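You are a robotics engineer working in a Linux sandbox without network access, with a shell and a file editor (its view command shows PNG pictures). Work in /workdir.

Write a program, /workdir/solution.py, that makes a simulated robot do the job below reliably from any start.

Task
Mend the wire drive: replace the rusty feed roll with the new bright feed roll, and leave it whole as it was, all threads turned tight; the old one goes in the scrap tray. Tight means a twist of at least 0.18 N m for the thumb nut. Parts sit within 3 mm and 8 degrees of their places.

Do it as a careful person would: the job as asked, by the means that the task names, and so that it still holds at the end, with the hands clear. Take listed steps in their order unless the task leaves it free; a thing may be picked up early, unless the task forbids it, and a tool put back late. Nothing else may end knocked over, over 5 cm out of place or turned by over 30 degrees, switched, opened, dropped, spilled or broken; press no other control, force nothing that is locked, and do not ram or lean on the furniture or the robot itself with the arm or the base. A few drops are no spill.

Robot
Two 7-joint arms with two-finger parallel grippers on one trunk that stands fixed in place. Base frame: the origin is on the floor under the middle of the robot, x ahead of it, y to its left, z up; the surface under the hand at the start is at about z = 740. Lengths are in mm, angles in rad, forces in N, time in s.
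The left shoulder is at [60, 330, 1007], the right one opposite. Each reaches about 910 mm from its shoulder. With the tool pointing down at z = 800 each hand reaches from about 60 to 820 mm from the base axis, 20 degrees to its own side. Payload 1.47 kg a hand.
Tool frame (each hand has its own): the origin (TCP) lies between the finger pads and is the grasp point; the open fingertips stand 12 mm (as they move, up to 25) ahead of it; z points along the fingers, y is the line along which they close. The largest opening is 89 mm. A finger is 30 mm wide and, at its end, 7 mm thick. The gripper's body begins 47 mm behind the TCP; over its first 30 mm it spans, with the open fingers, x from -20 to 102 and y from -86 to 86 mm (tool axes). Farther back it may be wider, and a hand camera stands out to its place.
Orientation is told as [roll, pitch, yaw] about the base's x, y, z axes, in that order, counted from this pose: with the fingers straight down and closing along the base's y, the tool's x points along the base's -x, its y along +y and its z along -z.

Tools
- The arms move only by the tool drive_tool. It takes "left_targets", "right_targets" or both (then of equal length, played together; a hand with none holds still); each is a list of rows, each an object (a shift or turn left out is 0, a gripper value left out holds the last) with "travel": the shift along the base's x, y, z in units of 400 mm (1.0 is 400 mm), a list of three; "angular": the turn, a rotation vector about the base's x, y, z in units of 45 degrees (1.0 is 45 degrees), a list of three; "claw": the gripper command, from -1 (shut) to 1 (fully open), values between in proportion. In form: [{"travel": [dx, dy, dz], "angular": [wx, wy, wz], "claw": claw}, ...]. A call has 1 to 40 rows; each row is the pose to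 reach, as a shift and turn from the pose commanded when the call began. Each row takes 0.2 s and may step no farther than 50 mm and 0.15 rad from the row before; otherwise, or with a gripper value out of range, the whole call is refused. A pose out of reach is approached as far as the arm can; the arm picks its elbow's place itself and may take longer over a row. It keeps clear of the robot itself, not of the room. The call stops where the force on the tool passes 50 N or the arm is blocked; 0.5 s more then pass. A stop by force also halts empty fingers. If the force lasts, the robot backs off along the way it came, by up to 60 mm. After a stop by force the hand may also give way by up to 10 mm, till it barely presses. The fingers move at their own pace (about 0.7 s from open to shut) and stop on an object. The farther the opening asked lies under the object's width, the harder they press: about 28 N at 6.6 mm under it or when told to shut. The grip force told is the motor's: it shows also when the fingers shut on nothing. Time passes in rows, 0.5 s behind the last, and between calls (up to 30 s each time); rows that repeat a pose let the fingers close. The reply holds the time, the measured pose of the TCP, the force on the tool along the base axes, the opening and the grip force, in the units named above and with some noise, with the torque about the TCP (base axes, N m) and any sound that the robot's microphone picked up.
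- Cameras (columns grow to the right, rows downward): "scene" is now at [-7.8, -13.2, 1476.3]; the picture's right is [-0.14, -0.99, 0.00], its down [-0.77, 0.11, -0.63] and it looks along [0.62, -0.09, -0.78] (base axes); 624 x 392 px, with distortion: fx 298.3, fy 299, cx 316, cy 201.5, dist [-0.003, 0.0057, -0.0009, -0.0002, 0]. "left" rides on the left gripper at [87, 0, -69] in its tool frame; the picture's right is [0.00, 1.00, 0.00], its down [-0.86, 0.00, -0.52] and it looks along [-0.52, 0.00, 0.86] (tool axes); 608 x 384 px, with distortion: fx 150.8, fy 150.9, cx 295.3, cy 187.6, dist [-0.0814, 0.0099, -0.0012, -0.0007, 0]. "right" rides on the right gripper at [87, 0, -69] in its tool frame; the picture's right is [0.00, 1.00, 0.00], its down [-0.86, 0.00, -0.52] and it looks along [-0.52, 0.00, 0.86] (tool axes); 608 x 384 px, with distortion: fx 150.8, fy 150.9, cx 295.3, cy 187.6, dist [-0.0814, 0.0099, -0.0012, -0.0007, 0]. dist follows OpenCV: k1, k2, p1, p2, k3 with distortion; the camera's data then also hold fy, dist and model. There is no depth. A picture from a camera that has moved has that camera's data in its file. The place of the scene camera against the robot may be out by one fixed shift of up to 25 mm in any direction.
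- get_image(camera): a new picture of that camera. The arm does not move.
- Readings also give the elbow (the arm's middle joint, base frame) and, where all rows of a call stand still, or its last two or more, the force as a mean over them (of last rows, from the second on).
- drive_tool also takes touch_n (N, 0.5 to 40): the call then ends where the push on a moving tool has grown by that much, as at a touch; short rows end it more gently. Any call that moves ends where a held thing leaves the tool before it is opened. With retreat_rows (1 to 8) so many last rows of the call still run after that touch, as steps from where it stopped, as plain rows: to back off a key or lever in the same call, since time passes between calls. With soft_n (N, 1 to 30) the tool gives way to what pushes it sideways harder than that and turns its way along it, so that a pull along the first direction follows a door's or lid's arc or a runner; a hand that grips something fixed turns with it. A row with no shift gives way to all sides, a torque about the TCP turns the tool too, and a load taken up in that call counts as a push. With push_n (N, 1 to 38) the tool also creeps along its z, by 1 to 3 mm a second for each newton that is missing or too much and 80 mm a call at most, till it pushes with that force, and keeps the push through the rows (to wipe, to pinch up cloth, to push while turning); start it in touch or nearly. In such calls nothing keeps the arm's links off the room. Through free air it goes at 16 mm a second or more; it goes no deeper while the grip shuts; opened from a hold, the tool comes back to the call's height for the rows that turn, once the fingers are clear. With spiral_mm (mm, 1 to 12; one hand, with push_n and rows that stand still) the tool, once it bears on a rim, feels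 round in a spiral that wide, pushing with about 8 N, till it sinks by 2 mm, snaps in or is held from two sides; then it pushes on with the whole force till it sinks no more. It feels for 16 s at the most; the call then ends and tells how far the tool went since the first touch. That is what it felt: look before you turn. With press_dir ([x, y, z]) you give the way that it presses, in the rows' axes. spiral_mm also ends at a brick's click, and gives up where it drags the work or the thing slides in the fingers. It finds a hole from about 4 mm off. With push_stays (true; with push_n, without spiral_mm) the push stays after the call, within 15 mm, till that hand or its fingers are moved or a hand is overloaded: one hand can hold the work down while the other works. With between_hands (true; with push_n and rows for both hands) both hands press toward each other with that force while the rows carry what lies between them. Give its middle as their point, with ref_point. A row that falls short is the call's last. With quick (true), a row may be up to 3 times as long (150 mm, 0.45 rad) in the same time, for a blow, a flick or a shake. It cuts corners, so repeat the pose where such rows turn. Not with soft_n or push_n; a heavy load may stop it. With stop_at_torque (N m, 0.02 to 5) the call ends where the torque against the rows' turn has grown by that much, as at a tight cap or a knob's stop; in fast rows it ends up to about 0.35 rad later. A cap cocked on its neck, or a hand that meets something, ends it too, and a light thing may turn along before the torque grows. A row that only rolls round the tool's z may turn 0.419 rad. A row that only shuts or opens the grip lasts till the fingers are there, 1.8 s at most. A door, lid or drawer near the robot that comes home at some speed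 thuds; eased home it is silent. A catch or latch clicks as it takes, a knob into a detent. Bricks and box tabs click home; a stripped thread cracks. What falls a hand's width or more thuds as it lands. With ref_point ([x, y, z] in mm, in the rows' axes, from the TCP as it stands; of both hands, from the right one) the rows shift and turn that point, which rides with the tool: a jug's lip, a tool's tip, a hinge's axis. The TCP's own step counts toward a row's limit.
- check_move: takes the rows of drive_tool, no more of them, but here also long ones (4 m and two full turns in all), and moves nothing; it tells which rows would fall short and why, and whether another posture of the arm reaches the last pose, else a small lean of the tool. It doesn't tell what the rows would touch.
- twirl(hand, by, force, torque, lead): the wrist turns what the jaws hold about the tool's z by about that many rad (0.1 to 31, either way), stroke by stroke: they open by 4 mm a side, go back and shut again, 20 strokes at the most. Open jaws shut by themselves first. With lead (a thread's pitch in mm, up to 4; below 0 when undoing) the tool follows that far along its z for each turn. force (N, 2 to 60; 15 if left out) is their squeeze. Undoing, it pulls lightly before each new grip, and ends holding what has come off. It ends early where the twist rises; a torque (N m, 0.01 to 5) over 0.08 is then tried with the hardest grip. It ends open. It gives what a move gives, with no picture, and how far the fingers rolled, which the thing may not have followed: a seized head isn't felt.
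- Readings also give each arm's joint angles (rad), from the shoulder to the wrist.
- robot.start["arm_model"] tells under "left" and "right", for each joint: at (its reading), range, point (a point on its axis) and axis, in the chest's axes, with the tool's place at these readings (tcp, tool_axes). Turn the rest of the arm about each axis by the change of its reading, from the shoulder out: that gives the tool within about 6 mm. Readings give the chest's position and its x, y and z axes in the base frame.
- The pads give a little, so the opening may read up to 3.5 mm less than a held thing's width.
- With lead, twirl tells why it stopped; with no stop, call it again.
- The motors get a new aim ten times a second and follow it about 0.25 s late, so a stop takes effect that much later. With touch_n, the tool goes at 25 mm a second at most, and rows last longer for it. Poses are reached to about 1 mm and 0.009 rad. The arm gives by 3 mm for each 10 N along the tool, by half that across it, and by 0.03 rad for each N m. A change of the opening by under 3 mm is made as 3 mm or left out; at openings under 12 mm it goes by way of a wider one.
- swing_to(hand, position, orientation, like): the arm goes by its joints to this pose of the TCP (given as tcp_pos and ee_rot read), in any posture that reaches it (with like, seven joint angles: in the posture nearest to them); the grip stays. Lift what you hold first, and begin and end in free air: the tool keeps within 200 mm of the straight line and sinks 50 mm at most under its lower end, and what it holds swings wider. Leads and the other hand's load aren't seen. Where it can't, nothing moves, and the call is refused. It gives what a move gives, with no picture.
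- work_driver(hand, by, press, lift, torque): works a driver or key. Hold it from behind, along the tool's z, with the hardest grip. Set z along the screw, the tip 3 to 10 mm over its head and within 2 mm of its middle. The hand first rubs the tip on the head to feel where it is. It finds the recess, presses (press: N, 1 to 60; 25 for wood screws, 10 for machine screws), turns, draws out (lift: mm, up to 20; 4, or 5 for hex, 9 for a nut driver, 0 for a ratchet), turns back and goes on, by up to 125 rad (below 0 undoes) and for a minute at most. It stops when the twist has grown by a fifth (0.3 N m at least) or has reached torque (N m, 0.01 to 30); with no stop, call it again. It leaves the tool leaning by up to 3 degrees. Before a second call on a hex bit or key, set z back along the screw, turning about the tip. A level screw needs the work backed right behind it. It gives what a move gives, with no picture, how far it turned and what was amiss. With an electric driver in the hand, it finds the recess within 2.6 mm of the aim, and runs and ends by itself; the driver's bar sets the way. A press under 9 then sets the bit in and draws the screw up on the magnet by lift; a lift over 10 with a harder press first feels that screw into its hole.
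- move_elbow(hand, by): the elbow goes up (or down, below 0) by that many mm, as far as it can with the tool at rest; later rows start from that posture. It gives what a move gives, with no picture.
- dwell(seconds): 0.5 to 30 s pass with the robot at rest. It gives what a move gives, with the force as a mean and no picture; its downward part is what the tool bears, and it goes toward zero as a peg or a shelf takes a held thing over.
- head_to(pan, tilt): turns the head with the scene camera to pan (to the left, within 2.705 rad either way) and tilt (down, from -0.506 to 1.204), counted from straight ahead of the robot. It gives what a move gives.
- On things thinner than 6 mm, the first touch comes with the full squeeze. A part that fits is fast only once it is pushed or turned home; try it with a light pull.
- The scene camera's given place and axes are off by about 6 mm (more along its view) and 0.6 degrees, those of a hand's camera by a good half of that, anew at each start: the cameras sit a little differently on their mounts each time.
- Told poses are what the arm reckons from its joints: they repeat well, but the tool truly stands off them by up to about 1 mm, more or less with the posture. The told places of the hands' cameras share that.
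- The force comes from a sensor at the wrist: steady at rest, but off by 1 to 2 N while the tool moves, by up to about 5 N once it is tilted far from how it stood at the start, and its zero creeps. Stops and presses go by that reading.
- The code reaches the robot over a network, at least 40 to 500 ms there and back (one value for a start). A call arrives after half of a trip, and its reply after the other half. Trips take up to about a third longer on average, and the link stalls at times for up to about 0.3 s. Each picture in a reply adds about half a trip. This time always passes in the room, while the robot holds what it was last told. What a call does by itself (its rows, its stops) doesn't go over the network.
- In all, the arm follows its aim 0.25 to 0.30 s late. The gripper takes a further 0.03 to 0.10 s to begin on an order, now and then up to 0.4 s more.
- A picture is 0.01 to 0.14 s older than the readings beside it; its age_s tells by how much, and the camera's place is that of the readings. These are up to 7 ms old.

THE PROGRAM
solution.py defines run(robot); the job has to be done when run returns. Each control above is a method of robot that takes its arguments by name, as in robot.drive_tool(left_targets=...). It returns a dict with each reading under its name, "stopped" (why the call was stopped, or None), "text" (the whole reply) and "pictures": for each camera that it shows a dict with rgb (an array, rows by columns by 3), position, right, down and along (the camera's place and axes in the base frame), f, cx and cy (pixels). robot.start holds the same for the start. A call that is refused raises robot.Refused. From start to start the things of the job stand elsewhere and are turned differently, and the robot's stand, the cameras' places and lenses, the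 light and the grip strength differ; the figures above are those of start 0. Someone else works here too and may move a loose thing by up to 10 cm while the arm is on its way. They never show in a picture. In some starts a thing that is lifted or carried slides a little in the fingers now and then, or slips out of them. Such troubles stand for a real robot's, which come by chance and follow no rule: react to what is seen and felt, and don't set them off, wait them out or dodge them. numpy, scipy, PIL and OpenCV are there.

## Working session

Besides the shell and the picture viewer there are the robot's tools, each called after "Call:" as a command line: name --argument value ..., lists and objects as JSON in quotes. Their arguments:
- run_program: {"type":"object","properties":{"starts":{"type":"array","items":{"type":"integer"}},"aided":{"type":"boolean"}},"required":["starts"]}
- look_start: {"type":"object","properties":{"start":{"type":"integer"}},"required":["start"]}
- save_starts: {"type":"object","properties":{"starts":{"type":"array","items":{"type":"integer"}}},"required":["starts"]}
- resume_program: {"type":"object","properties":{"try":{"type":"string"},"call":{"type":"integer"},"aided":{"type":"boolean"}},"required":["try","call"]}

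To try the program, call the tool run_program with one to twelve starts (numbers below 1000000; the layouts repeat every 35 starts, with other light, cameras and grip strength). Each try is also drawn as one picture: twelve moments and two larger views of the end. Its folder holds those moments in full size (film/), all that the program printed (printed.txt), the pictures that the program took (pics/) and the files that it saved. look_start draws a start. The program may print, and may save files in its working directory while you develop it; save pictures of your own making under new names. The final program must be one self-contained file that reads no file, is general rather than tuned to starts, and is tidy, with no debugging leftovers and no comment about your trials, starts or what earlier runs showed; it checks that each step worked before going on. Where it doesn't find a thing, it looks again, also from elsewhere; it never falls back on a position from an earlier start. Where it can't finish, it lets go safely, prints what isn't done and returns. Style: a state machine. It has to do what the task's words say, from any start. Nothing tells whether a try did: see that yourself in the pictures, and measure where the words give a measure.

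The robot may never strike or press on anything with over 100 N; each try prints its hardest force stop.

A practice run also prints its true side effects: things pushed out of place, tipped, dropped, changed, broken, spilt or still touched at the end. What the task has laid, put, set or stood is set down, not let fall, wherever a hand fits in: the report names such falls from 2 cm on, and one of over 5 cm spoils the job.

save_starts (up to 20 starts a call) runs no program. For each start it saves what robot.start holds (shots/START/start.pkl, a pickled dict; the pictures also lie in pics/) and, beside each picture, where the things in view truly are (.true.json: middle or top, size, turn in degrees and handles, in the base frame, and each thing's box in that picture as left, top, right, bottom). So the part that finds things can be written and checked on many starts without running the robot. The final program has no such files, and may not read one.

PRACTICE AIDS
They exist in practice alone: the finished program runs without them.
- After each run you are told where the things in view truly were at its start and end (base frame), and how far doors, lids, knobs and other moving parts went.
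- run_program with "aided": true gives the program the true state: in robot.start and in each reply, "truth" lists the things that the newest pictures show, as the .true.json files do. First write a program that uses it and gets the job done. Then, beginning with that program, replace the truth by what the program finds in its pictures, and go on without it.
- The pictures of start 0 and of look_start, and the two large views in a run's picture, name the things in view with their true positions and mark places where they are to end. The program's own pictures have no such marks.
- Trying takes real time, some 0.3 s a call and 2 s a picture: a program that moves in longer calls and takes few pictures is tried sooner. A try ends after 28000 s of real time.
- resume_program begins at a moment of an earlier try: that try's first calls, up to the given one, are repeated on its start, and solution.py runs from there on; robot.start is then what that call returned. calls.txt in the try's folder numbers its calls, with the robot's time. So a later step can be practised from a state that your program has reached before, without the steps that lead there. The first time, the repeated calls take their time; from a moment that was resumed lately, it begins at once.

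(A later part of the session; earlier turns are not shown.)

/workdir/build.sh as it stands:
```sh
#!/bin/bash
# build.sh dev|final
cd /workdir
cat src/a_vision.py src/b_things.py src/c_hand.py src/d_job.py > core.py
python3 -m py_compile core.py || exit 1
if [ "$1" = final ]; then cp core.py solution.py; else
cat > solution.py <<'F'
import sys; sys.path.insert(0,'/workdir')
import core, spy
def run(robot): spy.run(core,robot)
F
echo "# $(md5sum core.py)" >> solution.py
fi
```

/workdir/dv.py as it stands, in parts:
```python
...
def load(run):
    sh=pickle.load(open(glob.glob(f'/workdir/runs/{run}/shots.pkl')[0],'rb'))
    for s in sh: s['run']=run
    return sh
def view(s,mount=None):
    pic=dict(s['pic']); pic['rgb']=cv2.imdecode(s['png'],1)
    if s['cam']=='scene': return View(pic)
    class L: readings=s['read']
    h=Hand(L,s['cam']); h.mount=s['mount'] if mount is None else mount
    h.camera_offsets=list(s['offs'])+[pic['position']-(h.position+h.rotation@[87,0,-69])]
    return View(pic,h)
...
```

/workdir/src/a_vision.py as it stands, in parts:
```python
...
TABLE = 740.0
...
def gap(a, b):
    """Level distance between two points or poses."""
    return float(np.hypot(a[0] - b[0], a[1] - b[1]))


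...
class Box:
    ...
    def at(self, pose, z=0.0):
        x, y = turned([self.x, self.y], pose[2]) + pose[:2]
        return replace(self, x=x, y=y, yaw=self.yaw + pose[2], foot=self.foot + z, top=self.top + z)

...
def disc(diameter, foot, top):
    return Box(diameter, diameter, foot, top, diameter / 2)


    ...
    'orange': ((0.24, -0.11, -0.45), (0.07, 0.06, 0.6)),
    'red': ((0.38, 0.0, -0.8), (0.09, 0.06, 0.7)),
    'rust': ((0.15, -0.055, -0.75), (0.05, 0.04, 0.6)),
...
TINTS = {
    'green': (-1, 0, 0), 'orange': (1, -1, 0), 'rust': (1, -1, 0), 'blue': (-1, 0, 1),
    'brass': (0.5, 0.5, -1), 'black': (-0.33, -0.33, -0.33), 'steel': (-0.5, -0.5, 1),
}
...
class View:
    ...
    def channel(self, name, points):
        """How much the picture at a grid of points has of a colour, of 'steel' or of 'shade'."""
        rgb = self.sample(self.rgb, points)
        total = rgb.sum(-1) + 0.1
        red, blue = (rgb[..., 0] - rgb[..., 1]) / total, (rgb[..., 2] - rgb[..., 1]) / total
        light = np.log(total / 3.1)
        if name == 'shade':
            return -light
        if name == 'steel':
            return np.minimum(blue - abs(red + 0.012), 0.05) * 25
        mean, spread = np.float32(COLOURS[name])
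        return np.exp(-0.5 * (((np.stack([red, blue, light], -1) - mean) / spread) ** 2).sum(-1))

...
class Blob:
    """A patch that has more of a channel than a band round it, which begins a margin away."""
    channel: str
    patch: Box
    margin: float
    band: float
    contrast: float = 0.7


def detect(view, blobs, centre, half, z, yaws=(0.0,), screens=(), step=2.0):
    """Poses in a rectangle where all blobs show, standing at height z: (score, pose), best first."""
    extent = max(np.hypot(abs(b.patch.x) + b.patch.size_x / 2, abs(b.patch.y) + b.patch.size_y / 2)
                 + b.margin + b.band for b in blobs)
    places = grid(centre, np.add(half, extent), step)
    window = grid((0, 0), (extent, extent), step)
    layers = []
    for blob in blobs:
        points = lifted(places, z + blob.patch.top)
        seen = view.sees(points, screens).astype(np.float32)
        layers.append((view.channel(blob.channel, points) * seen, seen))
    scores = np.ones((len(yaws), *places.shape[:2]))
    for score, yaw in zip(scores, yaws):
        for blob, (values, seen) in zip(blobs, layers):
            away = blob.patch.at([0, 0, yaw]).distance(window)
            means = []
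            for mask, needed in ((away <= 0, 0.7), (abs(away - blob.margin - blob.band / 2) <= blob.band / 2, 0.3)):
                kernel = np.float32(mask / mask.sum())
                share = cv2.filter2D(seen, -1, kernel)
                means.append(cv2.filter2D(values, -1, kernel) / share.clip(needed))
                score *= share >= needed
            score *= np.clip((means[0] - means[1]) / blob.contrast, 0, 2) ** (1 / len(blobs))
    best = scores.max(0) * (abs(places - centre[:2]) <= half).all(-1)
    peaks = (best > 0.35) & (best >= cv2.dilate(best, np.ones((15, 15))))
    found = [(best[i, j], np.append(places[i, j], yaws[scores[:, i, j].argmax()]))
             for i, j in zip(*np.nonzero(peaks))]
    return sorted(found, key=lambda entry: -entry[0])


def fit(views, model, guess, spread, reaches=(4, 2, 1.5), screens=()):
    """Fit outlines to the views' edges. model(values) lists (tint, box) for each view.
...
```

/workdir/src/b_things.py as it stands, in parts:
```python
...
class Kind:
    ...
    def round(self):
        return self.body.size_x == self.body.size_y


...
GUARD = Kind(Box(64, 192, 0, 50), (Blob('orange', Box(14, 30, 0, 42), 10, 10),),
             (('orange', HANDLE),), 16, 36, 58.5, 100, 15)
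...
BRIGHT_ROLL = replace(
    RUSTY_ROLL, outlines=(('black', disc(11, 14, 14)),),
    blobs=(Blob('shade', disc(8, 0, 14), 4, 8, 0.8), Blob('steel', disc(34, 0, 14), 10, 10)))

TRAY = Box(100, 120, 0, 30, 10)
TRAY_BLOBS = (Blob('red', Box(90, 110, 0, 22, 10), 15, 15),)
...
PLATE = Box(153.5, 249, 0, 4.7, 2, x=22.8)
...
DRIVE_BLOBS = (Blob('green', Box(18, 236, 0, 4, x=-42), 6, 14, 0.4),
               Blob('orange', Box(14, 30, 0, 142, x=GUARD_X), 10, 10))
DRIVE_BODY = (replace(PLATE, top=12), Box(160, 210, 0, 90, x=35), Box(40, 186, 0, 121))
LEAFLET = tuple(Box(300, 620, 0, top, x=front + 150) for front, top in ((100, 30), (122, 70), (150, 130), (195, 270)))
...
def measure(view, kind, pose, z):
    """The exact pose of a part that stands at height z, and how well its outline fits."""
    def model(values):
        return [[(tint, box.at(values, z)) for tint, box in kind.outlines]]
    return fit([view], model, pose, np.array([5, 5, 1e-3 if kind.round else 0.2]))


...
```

View /workdir/v/a.png

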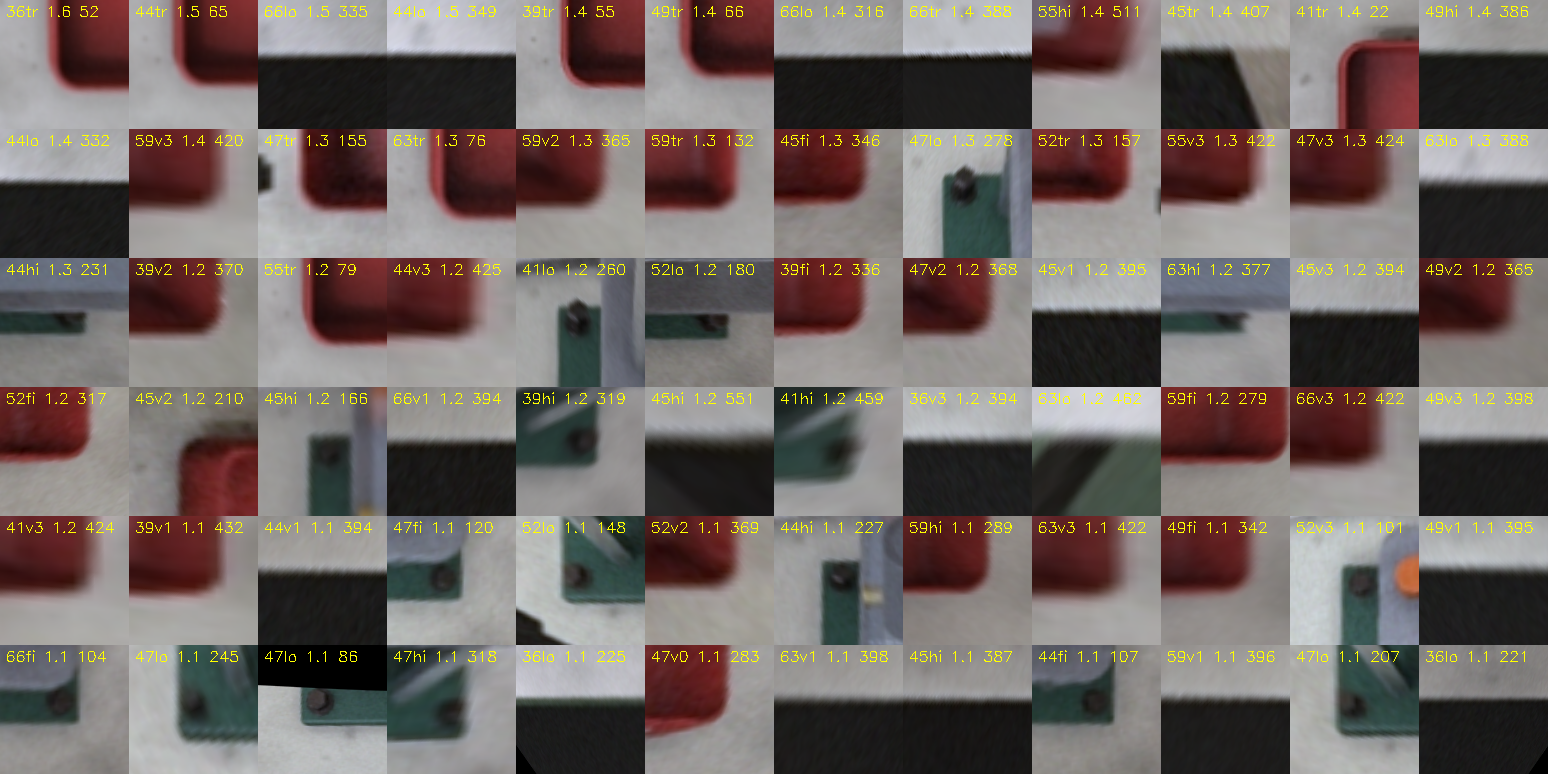

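```bash
cd /workdir && python3 - <<'E'
p='src/a_vision.py'; s=open(p).read()
s=s.replace("""            return np.minimum(blue - abs(red + 0.012), 0.05) * 25
""","""            return np.interp(blue - abs(red + 0.012), [-0.1, 0.05, 0.08, 0.16], [-5, 2.5, 2.5, -5]).astype(np.float32)
""")
s=s.replace("""'red': ((0.38, 0.0, -0.8), (0.09, 0.06, 0.7)),""","""'red': ((0.31, 0.0, -0.7), (0.13, 0.06, 0.9)),""")
s=s.replace("""    contrast: float = 0.7

""","""    contrast: float = 0.7
    enclosed: bool = False      # whether the band has less on every side, not just on the whole

""")
old=s[s.index("            means = []\n"):s.index("    best = scores.max(0)")]
new='''            band = abs(away - blob.margin - blob.band / 2) <= blob.band / 2
            means = []
            for mask, needed in ((away <= 0, 0.7), (band, 0.8 if blob.enclosed else 0.3)):
                kernel = np.float32(mask / mask.sum())
                share = cv2.filter2D(seen, -1, kernel)
                means.append(cv2.filter2D(values, -1, kernel) / share.clip(needed))
                score *= share >= needed
            round_it = cv2.dilate(means[0], np.uint8(band)) if blob.enclosed else means[1]
            score *= np.clip((means[0] - round_it) / blob.contrast, 0, 2) ** (1 / len(blobs))
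'''
s=s.replace(old,new)
s=s.replace("'orange': (1, -1, 0), 'rust': (1, -1, 0),","'orange': (1, -1, 0), 'red': (1, -1, 0), 'rust': (1, -1, 0),").replace(", 'steel': (-0.5, -0.5, 1),",",")
open(p,'w').write(s)
p='src/b_things.py'; s=open(p).read()
s=s.replace("Blob('shade', disc(8, 0, 14), 4, 8, 0.8), Blob('steel', disc(34, 0, 14), 10, 10))","Blob('shade', disc(8, 0, 14), 7, 3, 0.6, enclosed=True), Blob('steel', disc(34, 0, 14), 10, 10))")
s=s.replace("replace(PLATE, top=12)","replace(PLATE, top=15)")
open(p,'w').write(s)
E
./build.sh dev; cat > t10.py <<'E'
from dv import *
for r in sorted(glob.glob('runs/019_*')):
    sh=load(r.split('/')[1])
    R=np.array([o['centre'] for s in sh for o in s['truth'] if 'bright' in o['name'] and o['centre'][2]<760][-1])
    d=sh[-1]['drive']; tr=sh[-1]['tray']; m={s['cam']:s['mount'] for s in sh}
    scr=[b.at(d,TABLE) for b in DRIVE_BODY+LEAFLET]+[TRAY.at(tr,TABLE),GUARD.body.at(d+[-8,0,0],840)]
    out=[]
    for s in sh[1:]:
        v=view(s,m[s['cam']])
        f=detect(v,BRIGHT_ROLL.blobs,(540,d[1]),(280,450),TABLE,screens=scr)
        t=[x for x in f if gap(x[1],R)<12]; n=[x for x in f if gap(x[1],R)>=12]
        e=''
        if t and s['state']=='low':
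            p,q=measure(v,BRIGHT_ROLL,t[0][1],TABLE); e='(%.1f q%.1f)'%(gap(p,R),q)
        out.append('%s[%s%s%s]'%(s['state'][:2],'%.1f'%t[0][0] if t else '-',e,''.join('|%.1f'%x[0] for x in n[:2])))
    s=sh[1]; v=view(s); f=detect(v,DRIVE_BLOBS,s['drive'],(90,90),TABLE,s['drive'][2]+np.arange(-6,7)/25)
    s=[s for s in sh if s['state']=='tray'][0]; v=view(s); g=detect(v,TRAY_BLOBS,tr,(150,150),TABLE,np.arange(-3,3)*np.pi/6,step=3)
    p,q=fit([view(s,m[s['cam']])],lambda x:[[('red',TRAY.at(x,TABLE))]],g[0][1],np.array([10,10,.3]),(8,4,2))
    g0=detect(view(sh[0]),TRAY_BLOBS,(550,0),(330,600),TABLE,step=4)
    print(r[-2:],' '.join(out),'\n    drive %.1f'%f[0][0],f[0][1]-d,'tray %.1f'%g[0][0],g[0][1]-d-[-30,-260,0],p-d-[-30,-260,0],'%.1f'%q,[round(x[0],1) for x in g0[:2]])
E
python3 t10.py
```

```text
36 fi[2.0] v0[2.0] v1[-] v2[-] v3[2.0] tr[-] hi[0.9|0.4] hi[1.8] hi[2.0] hi[1.2] lo[2.0(0.4 q1.0)] lo[2.0(1.0 q1.0)] lo[1.2(0.5 q0.8)] lo[1.9(0.4 q1.0)] lo[1.2(0.6 q0.8)] 
    drive 1.6 [-8. -2.  0.] tray 1.2 [ 5. -2.  0.] [2.52 1.42 0.  ] 0.5 [np.float64(1.1)]
39 fi[2.0] v0[1.5] v1[-] v2[-] v3[-] tr[-] hi[1.0] hi[1.8] hi[1.7] hi[1.3] lo[1.5(1.9 q1.0)] lo[1.9(1.4 q1.0)] 
    drive 1.6 [-2.  0.  0.] tray 1.2 [  4. -11.   0.] [ 0.11 -2.44 -0.01] 1.0 [np.float64(1.2)]
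41 fi[2.0] v0[2.0] v1[-] v2[-] v3[-] tr[-] hi[0.7] hi[1.5] hi[1.9] hi[0.7] lo[2.0(0.4 q1.0)] lo[2.0(0.4 q1.0)] lo[0.8(0.4 q1.0)] lo[2.0(0.2 q1.0)] lo[1.1(0.7 q1.0)] 
    drive 1.5 [-4.  0.  0.] tray 1.2 [-1. -8.  0.] [-5.78 -0.58 -0.01] 1.0 [np.float64(1.2)]
44 fi[2.0] v0[1.4] v1[-] v2[-] v3[-] tr[-] hi[1.0] hi[1.6] hi[2.0] hi[1.5] lo[1.5(0.7 q1.0)] lo[2.0(0.8 q1.0)] 
    drive 1.5 [ 4. -2.  0.] tray 1.2 [ 7. -9.  0.] [ 2.19 -3.14  0.01] 0.6 [np.float64(1.1)]
45 fi[1.2] v0[0.8] v1[-] v2[2.0] v3[-] tr[-] hi[1.3] hi[1.8] hi[1.8] hi[1.0] lo[0.9(5.7 q1.0)] lo[1.4(6.0 q1.0)] 
    drive 1.6 [-6.  0.  0.] tray 1.2 [ 5. -7.  0.] [-0.26 -1.92 -0.  ] 0.8 [np.float64(1.1)]
47 fi[-] v0[2.0] v1[2.0] v2[1.7] v3[2.0] tr[-] hi[1.0|0.5] hi[2.0] hi[1.3] hi[1.2] lo[2.0(0.3 q1.0)] lo[2.0(0.2 q1.0)] lo[1.1(0.3 q1.0)] lo[2.0(0.5 q1.0)] lo[1.2(0.6 q1.0)] 
    drive 1.5 [-4. -2.  0.] tray 0.9 [ 5. -5.  0.] [-0.32  1.83  0.  ] 1.0 [np.float64(1.2)]
49 fi[0.8] v0[0.7] v1[-] v2[1.9] v3[0.7] tr[-] hi[0.8] hi[0.8] hi[0.6] hi[0.9] lo[0.8(3.8 q0.9)] lo[1.0(3.8 q0.8)] 
    drive 1.6 [0. 0. 0.] tray 1.2 [ 5. -6.  0.] [-0.95 -0.62 -0.  ] 1.0 [np.float64(1.1)]
52 fi[2.0] v0[2.0] v1[2.0] v2[-] v3[2.0] tr[-] hi[0.7|0.5] hi[2.0] hi[2.0] hi[0.7] lo[2.0(1.1 q1.0)] lo[2.0(1.1 q1.0)] lo[1.0(0.9 q1.0)] lo[2.0(1.3 q1.0)] lo[1.1(1.2 q1.0)] 
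    drive 1.5 [-2. -2.  0.] tray 1.2 [  3. -12.   0.] [-2.38 -4.4  -0.  ] 1.0 [np.float64(1.2)]
55 fi[-] v0[0.9] v1[-] v2[2.0] v3[-] tr[-] hi[1.3|0.4] hi[1.8] hi[1.2] hi[2.0] lo[0.7(0.8 q1.0)] lo[1.1(1.0 q1.0)] 
    drive 1.5 [0. 2. 0.] tray 1.2 [ 3. -5.  0.] [-0.46 -1.04  0.01] 0.6 [np.float64(1.1)]
59 fi[2.0] v0[2.0] v1[-] v2[-] v3[-] tr[-] hi[1.5|0.5] hi[1.5] hi[2.0] hi[0.8] lo[1.4(0.4 q0.9)] lo[1.6(0.4 q0.9)] 
    drive 1.5 [-6.  0.  0.] tray 1.2 [ 0. -4.  0.] [-2.23  1.73 -0.01] 0.7 [np.float64(1.2)]
63 fi[1.2] v0[0.9] v1[-] v2[1.9] v3[-] tr[-] hi[1.0] hi[1.7] hi[1.8] hi[1.7] lo[2.0(0.2 q1.0)|0.4] lo[2.0(0.1 q1.0)] 
    drive 1.6 [-2.  0.  0.] tray 1.2 [  4. -12.   0.] [-2.03 -5.61 -0.  ] 0.8 [np.float64(1.1)]
66 fi[2.0] v0[1.6] v1[-] v2[-] v3[-] tr[-] hi[0.9] hi[1.9] hi[1.2] hi[1.7] lo[1.7(0.9 q1.0)] lo[2.0(1.0 q1.0)] 
    drive 1.4 [-4. -2.  0.] tray 1.2 [ 0. -6.  0.] [-4.33 -1.34  0.01] 0.5 [np.float64(1.1)]
```

```bash
cd /workdir; ls; cat build.sh; cat src/a_vision.py
```

```text
__pycache__
build.sh
core.py
dv.py
fix0.npy
kin.py
lib.py
pics
runs
shots
show.py
solution.py
spy.py
src
start0
t1.py
t10.py
t11.py
t2.py
t3.py
t4.py
t5.py
t6.py
t7.py
t8.py
t9.py
tv.py
v
vis0.py
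#!/bin/bash
# build.sh dev|final
cd /workdir
cat src/a_vision.py src/b_things.py src/c_hand.py src/d_job.py > core.py
python3 -m py_compile core.py || exit 1
if [ "$1" = final ]; then cp core.py solution.py; else
cat > solution.py <<'F'
import sys; sys.path.insert(0,'/workdir')
import core, spy
def run(robot): spy.run(core,robot)
F
echo "# $(md5sum core.py)" >> solution.py
fi
"""Mend the wire drive: swap its rusty feed roll for the new one.

The guard, both thumb nuts, the bridge and one spacer come off and are laid on the table. The
rusty roll goes into the scrap tray, the new one onto its axle, and the rest goes back in reverse.
Lengths are in mm, angles in rad, forces in N. A pose in the plane is [x, y, yaw].
"""
from dataclasses import dataclass, field, replace
from enum import Enum, auto

import cv2
import numpy as np
from scipy.optimize import least_squares
from scipy.spatial.transform import Rotation

TABLE = 740.0
QUARTER = np.pi / 2


# ------------------------------------------------------------------------------------- geometry

def turned(points, angle):
    """Points of the plane, turned about the origin."""
    c, s = np.cos(angle), np.sin(angle)
    return np.asarray(points, float) @ np.array([[c, s], [-s, c]])


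def wrapped(angle, period=2 * np.pi):
    return (angle + period / 2) % period - period / 2


def gap(a, b):
    """Level distance between two points or poses."""
    return float(np.hypot(a[0] - b[0], a[1] - b[1]))


def grid(centre, half, step):
    """Points of the plane in a rectangle, as rows (x) by columns (y) by 2."""
    axes = [c + step * np.arange(-(h // step), h // step + 1) for c, h in zip(centre, half)]
    return np.stack(np.meshgrid(*axes, indexing='ij'), -1).astype(float)


def lifted(points, z):
    return np.concatenate([points, np.broadcast_to(z, points.shape[:-1])[..., None]], -1)


@dataclass(frozen=True)
class Box:
    """An upright box with rounded corners."""
    size_x: float
    size_y: float
    foot: float
    top: float
    radius: float = 0.0
    x: float = 0.0
    y: float = 0.0
    yaw: float = 0.0

    def at(self, pose, z=0.0):
        x, y = turned([self.x, self.y], pose[2]) + pose[:2]
        return replace(self, x=x, y=y, yaw=self.yaw + pose[2], foot=self.foot + z, top=self.top + z)

    def distance(self, points):
        """Level distance of points from the box's side, below 0 inside."""
        core = np.array([self.size_x, self.size_y]) / 2 - self.radius
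        d = abs(turned(points[..., :2] - [self.x, self.y], -self.yaw)) - core
        return np.linalg.norm(np.maximum(d, 0), axis=-1) + np.minimum(d.max(-1), 0) - self.radius

    def hides(self, eye, points):
        """Whether the box stands between the eye and each point."""
        start = np.append(turned(eye[:2] - [self.x, self.y], -self.yaw), eye[2])
        way = lifted(turned(points[..., :2] - eye[:2], -self.yaw), points[..., 2] - eye[2]) + 1e-9
        low = (np.array([-self.size_x / 2, -self.size_y / 2, self.foot]) - start) / way
        high = (np.array([self.size_x / 2, self.size_y / 2, self.top]) - start) / way
        enter, leave = np.minimum(low, high).max(-1), np.maximum(low, high).min(-1)
        return (enter < leave) & (enter < 1) & (leave > 0)

    def outline(self, step=1.5):
        """Points round the box's side, and the outward normal at each."""
        core = np.array([self.size_x, self.size_y]) / 2 - self.radius
        count = max(1, int(self.radius * QUARTER / step))
        angles = (np.arange(4 * count) + 0.5) * QUARTER / count
        normals = [np.c_[np.cos(angles), np.sin(angles)]]
        points = [np.sign(normals[0]) * core]
        for normal in np.array([[1, 0], [0, 1], [-1, 0], [0, -1]]):
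            along = normal[::-1] * core
            count = int(2 * abs(along).max() / step)
            shares = (np.arange(count) + 0.5) * 2 / max(count, 1) - 1
            points.append(normal * core + shares[:, None] * along)
            normals.append(np.tile(normal, (count, 1)))
        normals = np.vstack(normals)
        points = np.vstack(points) + self.radius * normals
        return turned(points, self.yaw) + [self.x, self.y], turned(normals, self.yaw)


def disc(diameter, foot, top):
    return Box(diameter, diameter, foot, top, diameter / 2)


# --------------------------------------------------------------------------------------- seeing

# Mean and spread of each colour's redness, blueness and log brightness, with the table as white.
COLOURS = {
    'green': ((-0.115, -0.01, -1.05), (0.05, 0.06, 0.6)),
    'orange': ((0.24, -0.11, -0.45), (0.07, 0.06, 0.6)),
    'red': ((0.31, 0.0, -0.7), (0.13, 0.06, 0.9)),
    'rust': ((0.15, -0.055, -0.75), (0.05, 0.04, 0.6)),
    'blue': ((-0.09, 0.22, -0.6), (0.07, 0.10, 0.7)),
    'brass': ((0.05, -0.14, -0.3), (0.05, 0.07, 0.7)),
    'black': ((0.0, 0.02, -1.45), (0.06, 0.06, 0.5)),
}
# Mixes of red, green and blue that are higher on a thing than round it, for finding its edge.
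TINTS = {
    'green': (-1, 0, 0), 'orange': (1, -1, 0), 'red': (1, -1, 0), 'rust': (1, -1, 0), 'blue': (-1, 0, 1),
    'brass': (0.5, 0.5, -1), 'black': (-0.33, -0.33, -0.33),
}


def finger_reach(width):
    """How far the fingertips stand ahead of the TCP at an opening."""
    return np.interp(width, [20, 37, 55, 70, 89], [25.2, 24.5, 22.2, 18.8, 12.1])


class View:
    """A picture with its camera; for a hand's camera also the hand that hides part of it."""

    def __init__(self, picture, hand=None):
        self.eye = np.array(picture['position'], float) - (hand.camera_offset if hand else 0)
        self.axes = np.array([picture['right'], picture['down'], picture['along']], float)
        self.focal = np.array([picture['f'], picture.get('fy', picture['f'])])
        self.middle = np.array([picture['cx'], picture['cy']])
        self.dist = picture.get('dist', np.zeros(5))
        self.mount = hand.mount if hand else np.zeros(6)
        self.tool = (hand.position, hand.rotation, hand.width) if hand else None
        self.rgb = picture['rgb'].astype(np.float32)
        table = lifted(grid((520, 0), (240, 400), 12), TABLE)
        samples = self.sample(self.rgb, table)[self.sees(table)]
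        if len(samples) < 20:
            samples = self.rgb.reshape(-1, 3)
        light = samples.sum(1)
        self.rgb /= np.median(samples[light >= np.percentile(light, 40)], 0).clip(1)

    def project(self, points):
        """Pixels of points; mount is the camera's shift and turn from its told place."""
        q = (points - self.eye) @ self.axes.T - self.mount[:3]
        q = q @ Rotation.from_rotvec(self.mount[3:]).as_matrix()
        x, y = (np.clip(q[..., i] / np.maximum(q[..., 2], 1), -3, 3) for i in (0, 1))
        k1, k2, p1, p2, k3 = self.dist
        r = x * x + y * y
        gain = 1 + r * (k1 + r * (k2 + r * k3))
        bent = [x * gain + 2 * p1 * x * y + p2 * (r + 2 * x * x),
                y * gain + 2 * p2 * x * y + p1 * (r + 2 * y * y)]
        return np.stack(bent, -1) * self.focal + self.middle

    def sample(self, image, points):
        pixels = self.project(points).astype(np.float32)
        return cv2.remap(image, pixels[..., 0], pixels[..., 1], cv2.INTER_LINEAR)

    def sees(self, points, screens=()):
        """Whether each point is in the picture, hidden neither by the hand nor by a screen."""
        q, pixels = (points - self.eye) @ self.axes.T, self.project(points)
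        seen = (q[..., 2] > 20) & (np.hypot(q[..., 0], q[..., 1]) < 2 * q[..., 2])
        seen &= ((pixels > 8) & (pixels < np.array(self.rgb.shape[1::-1]) - 8)).all(-1)
        for screen in screens:
            seen &= ~screen.hides(self.eye, points)
        if self.tool:
            position, rotation, width = self.tool
            eye, local = (self.eye - position) @ rotation, (points - position) @ rotation
            local[..., 1] = abs(local[..., 1])
            tip = finger_reach(width)
            for part in (Box(34, 18, -60, tip + 3, y=width / 2 + 7),
                         Box(36, 60, -60, tip - 35, y=width / 2 + 30), Box(44, 100, -90, -44)):
                seen &= ~part.hides(eye, local)
        return seen

    def channel(self, name, points):
        """How much the picture at a grid of points has of a colour, of 'steel' or of 'shade'."""
        rgb = self.sample(self.rgb, points)
        total = rgb.sum(-1) + 0.1
        red, blue = (rgb[..., 0] - rgb[..., 1]) / total, (rgb[..., 2] - rgb[..., 1]) / total
        light = np.log(total / 3.1)
        if name == 'shade':
            return -light
        if name == 'steel':
            return np.interp(blue - abs(red + 0.012), [-0.1, 0.05, 0.08, 0.16], [-5, 2.5, 2.5, -5]).astype(np.float32)
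        mean, spread = np.float32(COLOURS[name])
        return np.exp(-0.5 * (((np.stack([red, blue, light], -1) - mean) / spread) ** 2).sum(-1))

    def edges(self, tint, points, outward, reach):
        """Where the tint falls most steeply near each outline point: pixel, normal, found."""
        pixels = self.project(points)
        along = self.project(points + lifted(turned(outward, QUARTER), 0)) - pixels
        normals = turned(along, QUARTER) / np.linalg.norm(along, axis=1, keepdims=True).clip(1e-6)
        outside = self.project(points + lifted(outward, 0)) - pixels
        normals *= np.sign((outside * normals).sum(1, keepdims=True))
        steps = np.arange(-reach - 1.5, reach + 1.51, 0.25)
        line = (pixels[:, None] + steps[:, None] * normals[:, None]).astype(np.float32)
        image = cv2.GaussianBlur(self.rgb @ np.float32(TINTS[tint]), (0, 0), 0.6)
        profile = cv2.remap(image, line[..., 0], line[..., 1], cv2.INTER_CUBIC)
        fall = profile[:, :-6] - profile[:, 6:]
        best = fall[:, 1:-1].argmax(1) + 1
        before, peak, after = (fall[np.arange(len(best)), best + i] for i in (-1, 0, 1))
        shift = np.clip(0.5 * (before - after) / np.minimum(before - 2 * peak + after, -1e-9), -1, 1)
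        found = (peak >= before) & (peak >= after) & (peak > 0.04)
        return pixels + (steps[best + 3] + 0.25 * shift)[:, None] * normals, normals, found


@dataclass(frozen=True)
class Blob:
    """A patch that has more of a channel than a band round it, which begins a margin away."""
    channel: str
    patch: Box
    margin: float
    band: float
    contrast: float = 0.7
    enclosed: bool = False      # whether the band has less on every side, not just on the whole


def detect(view, blobs, centre, half, z, yaws=(0.0,), screens=(), step=2.0):
    """Poses in a rectangle where all blobs show, standing at height z: (score, pose), best first."""
    extent = max(np.hypot(abs(b.patch.x) + b.patch.size_x / 2, abs(b.patch.y) + b.patch.size_y / 2)
                 + b.margin + b.band for b in blobs)
    places = grid(centre, np.add(half, extent), step)
    window = grid((0, 0), (extent, extent), step)
    layers = []
    for blob in blobs:
        points = lifted(places, z + blob.patch.top)
        seen = view.sees(points, screens).astype(np.float32)
        layers.append((view.channel(blob.channel, points) * seen, seen))
    scores = np.ones((len(yaws), *places.shape[:2]))
    for score, yaw in zip(scores, yaws):
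        for blob, (values, seen) in zip(blobs, layers):
            away = blob.patch.at([0, 0, yaw]).distance(window)
            band = abs(away - blob.margin - blob.band / 2) <= blob.band / 2
            means = []
            for mask, needed in ((away <= 0, 0.7), (band, 0.8 if blob.enclosed else 0.3)):
                kernel = np.float32(mask / mask.sum())
                share = cv2.filter2D(seen, -1, kernel)
                means.append(cv2.filter2D(values, -1, kernel) / share.clip(needed))
                score *= share >= needed
            round_it = cv2.dilate(means[0], np.uint8(band)) if blob.enclosed else means[1]
            score *= np.clip((means[0] - round_it) / blob.contrast, 0, 2) ** (1 / len(blobs))
    best = scores.max(0) * (abs(places - centre[:2]) <= half).all(-1)
    peaks = (best > 0.35) & (best >= cv2.dilate(best, np.ones((15, 15))))
    found = [(best[i, j], np.append(places[i, j], yaws[scores[:, i, j].argmax()]))
             for i, j in zip(*np.nonzero(peaks))]
    return sorted(found, key=lambda entry: -entry[0])


def fit(views, model, guess, spread, reaches=(4, 2, 1.5), screens=()):
    """Fit outlines to the views' edges. model(values) lists (tint, box) for each view.

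    Returns the values, and the share of the outlines in view that has an edge on it.
    """
    values = guess = np.array(guess, float)

    def silhouette(view, box, near=None):
        points, outward = box.outline()
        if near is None:
            near = ((view.eye[:2] - points) * outward).sum(1) > 0
        return lifted(points, np.where(near, box.foot, box.top)), outward, near

    def misfits(trial):
        outlines = model(trial)
        return np.concatenate([
            ((views[i].project(silhouette(views[i], outlines[i][j][1], near)[0]) - pixels) * normals).sum(1)[used]
            for i, j, near, pixels, normals, used in matches])

    def cost(trial, scale):
        off = misfits(trial) / scale
        return np.append(0.3 * np.sign(off) * np.sqrt(np.log1p(off ** 2)), (trial - guess) / spread)

    for reach in reaches:
        matches, in_view = [], 0
        for i, (view, outlines) in enumerate(zip(views, model(values))):
            for j, (tint, box) in enumerate(outlines):
                points, outward, near = silhouette(view, box)
                pixels, normals, found = view.edges(tint, points, outward, reach)
                seen = view.sees(points, [screen for screen in screens if screen.foot > box.top])
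                matches.append((i, j, near, pixels, normals, found & seen))
                in_view += seen.sum()
        values = least_squares(cost, values, x_scale=spread, args=(max(0.3, reach / 6),)).x
    return values, (abs(misfits(values)) < 1).sum() / max(in_view, 1)
```

```bash
cd /workdir; cat src/b_things.py
```

```text
# --------------------------------------------------------------------------------------- things

@dataclass(frozen=True)
class Kind:
    """A sort of part. Heights count from its own foot."""
    body: Box           # the room that it takes
    blobs: tuple        # what it is found by
    outlines: tuple     # (tint, box): what it is measured by
    width: float        # between the fingers
    opening: float      # of the fingers before the grasp
    hang: float         # height of the TCP while it is held
    seat: float         # height of its foot above the table when it is in place
    entry: float        # how much higher it first meets its axle or pins

    @property
    def round(self):
        return self.body.size_x == self.body.size_y


HANDLE = Box(15.3, 30.8, 31.5, 49, 2)
GUARD = Kind(Box(64, 192, 0, 50), (Blob('orange', Box(14, 30, 0, 42), 10, 10),),
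             (('orange', HANDLE),), 16, 36, 58.5, 100, 15)
NUT = Kind(disc(27, 0, 15), (Blob('black', disc(26, 0, 10), 6, 8),),
           (('black', disc(26, 4, 15)),), 26.7, 39, 29, 105, 11)
BRIDGE = Kind(Box(24, 90, 0, 9, 12), (Blob('blue', Box(22, 88, 0, 6, 11), 5, 8),),
              (('blue', Box(24, 90, 0, 9, 12)),), 24, 40, 26.5, 96, 20)
SPACER = Kind(disc(20, 0, 12), (Blob('brass', disc(20, 0, 8), 6, 8, 0.5),),
              (('brass', disc(20, 0, 12)),), 20, 36, 27, 84, 32)
RUSTY_ROLL = Kind(disc(37, 0, 14), (Blob('rust', disc(36, 0, 9), 7, 8),),
                  (('rust', disc(37, 0, 14)),), 37, 52, 27, 70, 46)
BRIGHT_ROLL = replace(
    RUSTY_ROLL, outlines=(('black', disc(11, 14, 14)),),
    blobs=(Blob('shade', disc(8, 0, 14), 7, 3, 0.6, enclosed=True), Blob('steel', disc(34, 0, 14), 10, 10)))

TRAY = Box(100, 120, 0, 30, 10)
TRAY_BLOBS = (Blob('red', Box(90, 110, 0, 22, 10), 15, 15),)
TRAY_FLOOR = 4

# The drive, from the table's top midway between its axles; x points to its back.
AXLES = (33.0, -33.0)
GUARD_X = -8.0
PLATE = Box(153.5, 249, 0, 4.7, 2, x=22.8)
DECK = Box(146, 212, 46, 61, x=25)
DRIVE_BLOBS = (Blob('green', Box(18, 236, 0, 4, x=-42), 6, 14, 0.4),
               Blob('orange', Box(14, 30, 0, 142, x=GUARD_X), 10, 10))
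DRIVE_BODY = (replace(PLATE, top=15), Box(160, 210, 0, 90, x=35), Box(40, 186, 0, 121))
LEAFLET = tuple(Box(300, 620, 0, top, x=front + 150) for front, top in ((100, 30), (122, 70), (150, 130), (195, 270)))


class Place(Enum):
    DRIVE = auto()
    TABLE = auto()
    TRAY = auto()
    HAND = auto()


@dataclass(eq=False)
class Part:
    name: str
    kind: Kind
    home: tuple                     # x, y on the drive
    place: Place = Place.DRIVE
    pose: np.ndarray = field(default_factory=lambda: np.zeros(3))   # where it last lay on the table
    fast: bool = True               # whether it is known to be properly in place on the drive


def measure(view, kind, pose, z):
    """The exact pose of a part that stands at height z, and how well its outline fits."""
    def model(values):
        return [[(tint, box.at(values, z)) for tint, box in kind.outlines]]
    return fit([view], model, pose, np.array([5, 5, 1e-3 if kind.round else 0.2]))


def calibrate(views, drive):
    """The mount of the views' camera and the drive's pose, from its base plate and guard handle."""
    def model(values):
        for view in views:
            view.mount = values[3:]
        handle = replace(HANDLE, x=GUARD_X).at(values, TABLE + GUARD.seat)
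        return [[('green', PLATE.at(values, TABLE)), ('orange', handle)]] * len(views)
    spread = np.array([10, 10, 0.1, 2.5, 2.5, 3, 0.003, 0.003, 0.003])
    values, quality = fit(views, model, np.append(drive, np.zeros(6)), spread, (9, 6, 3, 2, 1.5),
                          [DECK.at(drive, TABLE)])
    return values[:3], values[3:], quality
```

```bash
cd /workdir; cat src/c_hand.py
```

```text
# --------------------------------------------------------------------------------------- moving

class Trouble(Exception):
    """A step did not work as it should."""


class Dropped(Trouble):
    """The part has left the fingers."""


class Link:
    """The robot, and its latest readings."""

    def __init__(self, robot):
        self.robot, self.readings = robot, robot.start

    def call(self, control, **arguments):
        try:
            reply = getattr(self.robot, control)(**arguments)
        except self.robot.Refused as refusal:
            raise Trouble(f'{control} was refused: {refusal}') from refusal
        if 'left_tcp_pos' in reply:
            self.readings = reply
        return reply

    def picture(self, camera):
        return self.call('get_image', camera=camera)['pictures'][camera]


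def row(shift=(0, 0, 0), turn=0.0, opening=None):
    """A row of drive_tool. The turn is an angle about the vertical, or a rotation vector."""
    angular = turn if np.ndim(turn) else (0, 0, turn)
    entry = {'travel': [float(v) / 400 for v in shift], 'angular': [float(v) / (np.pi / 4) for v in angular]}
    if opening is not None:
        entry['claw'] = float(np.clip(opening / 44.4 - 1, -1, 1))
    return entry


def turning_rows(turn, rise=0.0):
    """Rows that only roll the tool, as it rises by so much."""
    shares = np.linspace(0, 1, int(abs(turn) / 0.41) + 2)[1:]
    return [row((0, 0, share * rise), share * turn) for share in shares]


def attitude(yaw, lean):
    """The tool's turn from straight down: a yaw, then a lean given as a level rotation vector."""
    return Rotation.from_rotvec([*lean, 0]) * Rotation.from_rotvec([0, 0, yaw])


def hand_boxes(opening):
    """The room that a hand takes, from its TCP, at a yaw of 0."""
    return (Box(32, opening + 28, -26, 300), Box(36, opening + 60, 8, 300), Box(44, opening + 90, 35, 300),
            Box(90, 56, 45, 300, x=-62), disc(120, 75, 300))


def clearance(boxes, obstacles):
    """The least level distance between boxes and those obstacles that reach up to them."""
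    least = np.inf
    for box in boxes:
        points = box.outline(8)[0]
        for obstacle in obstacles:
            if obstacle.top > box.foot - 3:
                middle = np.array([obstacle.x, obstacle.y])
                least = min(least, obstacle.distance(points).min(), box.distance(middle))
    return least


def passing_height(boxes, start, end, obstacles, margin=12):
    """The least height at which boxes pass over all obstacles on the way from one pose to another."""
    poses = np.linspace(start, end, 2 + int(gap(start, end) / 15 + abs(end[2] - start[2]) / 0.15))
    height = -np.inf
    for box in boxes:
        points = box.outline(8)[0]
        swept = np.vstack([turned(points, yaw) + (x, y) for x, y, yaw in poses])
        for obstacle in obstacles:
            if obstacle.distance(swept).min() < margin:
                height = max(height, obstacle.top - box.foot + margin)
    return height


class Hand:
    """One arm. aim, yaw and lean are the pose that its tool was last told."""

    STIFFNESS = 1.6         # N for each mm that the aim lies under the tool
    WRIST_RANGE = 2.7       # the last joint is used this far either way
    POSTURE = [0.0, -0.7, 0.0, 2.3, 0.0, 1.5, -1.5]     # elbow up, all joints far from their ends

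    def __init__(self, link, name):
        self.link, self.name = link, name
        self.side = 1 if name == 'left' else -1
        self.shoulder = np.array([60.0, 330.0 * self.side])
        self.mount, self.camera_offsets = np.zeros(6), []
        self.aim, self.yaw, self.lean = np.zeros(3), 0.0, np.zeros(2)
        self.arrivals = 0           # since the aim was last taken from a reading
        self.parked = False
        self.load = None            # the part in the fingers
        self.load_offset = 0.0      # of that part from the TCP, across the fingers

    def reading(self, key):
        return np.array(self.link.readings[f'{self.name}_{key}'], float)

    @property
    def position(self):
        return self.reading('tcp_pos')

    @property
    def rotation(self):
        return Rotation.from_euler('xyz', self.reading('ee_rot')).as_matrix() @ np.diag([-1.0, 1, -1])

    @property
    def width(self):
        return float(self.reading('width'))

    @property
    def push(self):
        """The upward force on the tool."""
        return self.reading('wrist_force')[2]

    @property
    def camera_offset(self):
        """How far the camera's told place lies off, along the base axes."""
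        return np.mean(self.camera_offsets, 0)

    def reach(self, z):
        """How far from the shoulder the tool can stand at a height."""
        return np.interp(z, [766, 874, 920, 940, 1080], [722, 708, 698, 692, 630])

    def spare_reach(self, point):
        return self.reach(TABLE + 100) - gap(point, self.shoulder)

    def within_reach(self, point, z):
        """The point at a height, drawn toward the shoulder as far as needed."""
        share = min(1, self.reach(z) / gap(point, self.shoulder))
        return np.append(self.shoulder + share * (point[:2] - self.shoulder), z)

    def can_turn_to(self, yaw, point):
        """Whether the wrist has that yaw in its range over a point."""
        bearing = np.arctan2(point[1] - self.shoulder[1], point[0] - self.shoulder[0])
        return abs(self.side * (yaw - bearing) - np.pi) < self.WRIST_RANGE + 0.2

    def wrist_limits(self):
        """The least and the greatest yaw that the wrist allows where it is."""
        middle = self.yaw - self.side * self.reading('joint angles')[6]
        return middle - self.WRIST_RANGE, middle + self.WRIST_RANGE

    def look(self):
        picture = self.link.picture(self.name)
        self.camera_offsets.append(picture['position'] - (self.position + self.rotation @ [87, 0, -69]))
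        return View(picture, self)

    def take_reading(self, near_yaw):
        """Take the measured pose as the one last told."""
        turn = Rotation.from_euler('xyz', self.reading('ee_rot'))
        self.yaw = near_yaw + wrapped(2 * np.arctan2(*turn.as_quat()[2:]) - near_yaw)
        self.lean = (turn * attitude(-self.yaw, (0, 0))).as_rotvec()[:2]
        self.aim, self.arrivals = self.position, 1

    def park(self):
        """Swing up and aside, out of the scene camera's and the other arm's way."""
        if not self.parked:
            self.aim, self.yaw = np.array([330.0, 320.0 * self.side, 1080.0]), self.side * QUARTER
            self.lean, self.arrivals = np.zeros(2), 10
            self.link.call('swing_to', hand=self.name, position=list(self.aim), orientation=[0, 0, self.yaw],
                           like=self.POSTURE)
            if np.linalg.norm(self.position - self.aim) > 10:
                self.take_reading(self.yaw)
                raise Trouble(f'the {self.name} arm did not get to its rest')
            self.parked = True

    def drive(self, rows, shift=(0, 0, 0), turn=0.0, lean=None, **options):
        """Play rows that end at that shift, turn and lean. Returns whether the call was stopped."""
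        self.parked = False
        reply = self.link.call('drive_tool', **{f'{self.name}_targets': rows}, **options)
        stopped, shift = reply['stopped'], np.array(shift, float)
        short = 'out of reach' in reply['text']
        if stopped and 'touch_n' in options and 'on the row' in reply['text'] and not turn:
            self.aim = self.aim + shift * np.dot(self.position - self.aim, shift) / np.dot(shift, shift)
            self.arrivals = min(self.arrivals, 3)
        elif stopped or short:
            self.take_reading(self.yaw + turn / 2)
        else:
            self.aim, self.yaw = self.aim + shift, self.yaw + turn
            self.lean = self.lean if lean is None else lean
        if self.load and self.width < self.load.kind.width - 5:
            raise Dropped(f'the {self.load.name} has left the fingers')
        if short or (stopped and not options):
            raise Trouble(f'the {self.name} arm was stopped: {stopped or "out of reach"}')
        return bool(stopped)

    def line(self, target, yaw=None, opening=None, lean=None, step=45.0, rest=0, **options):
        """Move in a straight line. Returns whether the move was stopped."""
        shift, turn = target - self.aim, 0.0 if yaw is None else yaw - self.yaw
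        tip = np.zeros(2) if lean is None else lean - self.lean
        count = np.ceil(max(np.linalg.norm(shift) / step, np.hypot(turn, np.linalg.norm(tip)) / 0.14, 1))
        undo = attitude(self.yaw, self.lean).inv()
        rows = [row(t * shift, (attitude(self.yaw + t * turn, self.lean + t * tip) * undo).as_rotvec(), opening)
                for t in np.linspace(0, 1, int(min(count, 40 - rest)) + 1)[1:]]
        return self.drive(rows + rows[-1:] * rest, shift, turn, self.lean + tip, **options)

    def go(self, target, yaw=None, opening=None, lean=(0, 0), step=45.0):
        """Move in a straight line through free air, and check that the tool got there."""
        target = np.array(target, float)
        for _ in range(3):
            self.line(target, yaw, opening, np.array(lean, float), step, rest=1)
            miss = self.position - target
            if np.linalg.norm(miss) < 2.5:
                self.arrivals += 1
                self.aim = target + miss / self.arrivals * (self.arrivals < 6)
                return
            self.aim, self.arrivals = self.position, 1
        raise Trouble(f'the {self.name} hand does not get to {target.round()}')

    def roll_to(self, yaw):
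        turn = yaw - self.yaw
        if abs(turn) > 1e-3:
            rows = turning_rows(turn)
            self.drive(rows + rows[-1:], turn=turn)

    def steady(self, point):
        """Take out what is left between the tool and a point that it was sent over."""
        for _ in range(2):
            miss = np.append(self.position[:2] - point[:2], 0)
            if np.linalg.norm(miss) > 0.8:
                self.line(self.aim - 0.7 * miss, rest=1)

    def feel_to(self, z, force):
        """Go slowly up or down to a height. Returns whether something met with that force stopped it."""
        return abs(z - self.aim[2]) > 0.5 and self.line(np.append(self.aim[:2], z), step=4, touch_n=force)

    def grip(self, opening):
        self.drive([row(opening=opening)])

    def grasp(self, part):
        self.grip(0)
        if abs(self.width - part.kind.width) > 3:
            width = self.width
            self.grip(part.kind.opening)
            raise Trouble(f'the fingers shut to {width} mm on the {part.name}')
        self.load, part.place = part, Place.HAND

    def release(self, place):
        part, self.load = self.load, None
        part.place = place
        self.grip(part.kind.opening)

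    def press(self, force, rows=None, turn=0.0, **options):
        """Push down with a force, standing still or through rows, then take the push off again.

        Returns the reply's text.
        """
        idle = self.push
        self.drive(rows or [row()] * 3, turn=turn, push_n=force, **options)
        report = self.link.readings['text']
        for _ in range(4):
            self.aim = self.position
            if self.push - idle < 1.5:
                break
            self.line(self.aim + [0, 0, (self.push - idle) / self.STIFFNESS], rest=2)
        self.aim, self.arrivals = self.position, 1
        return report
```

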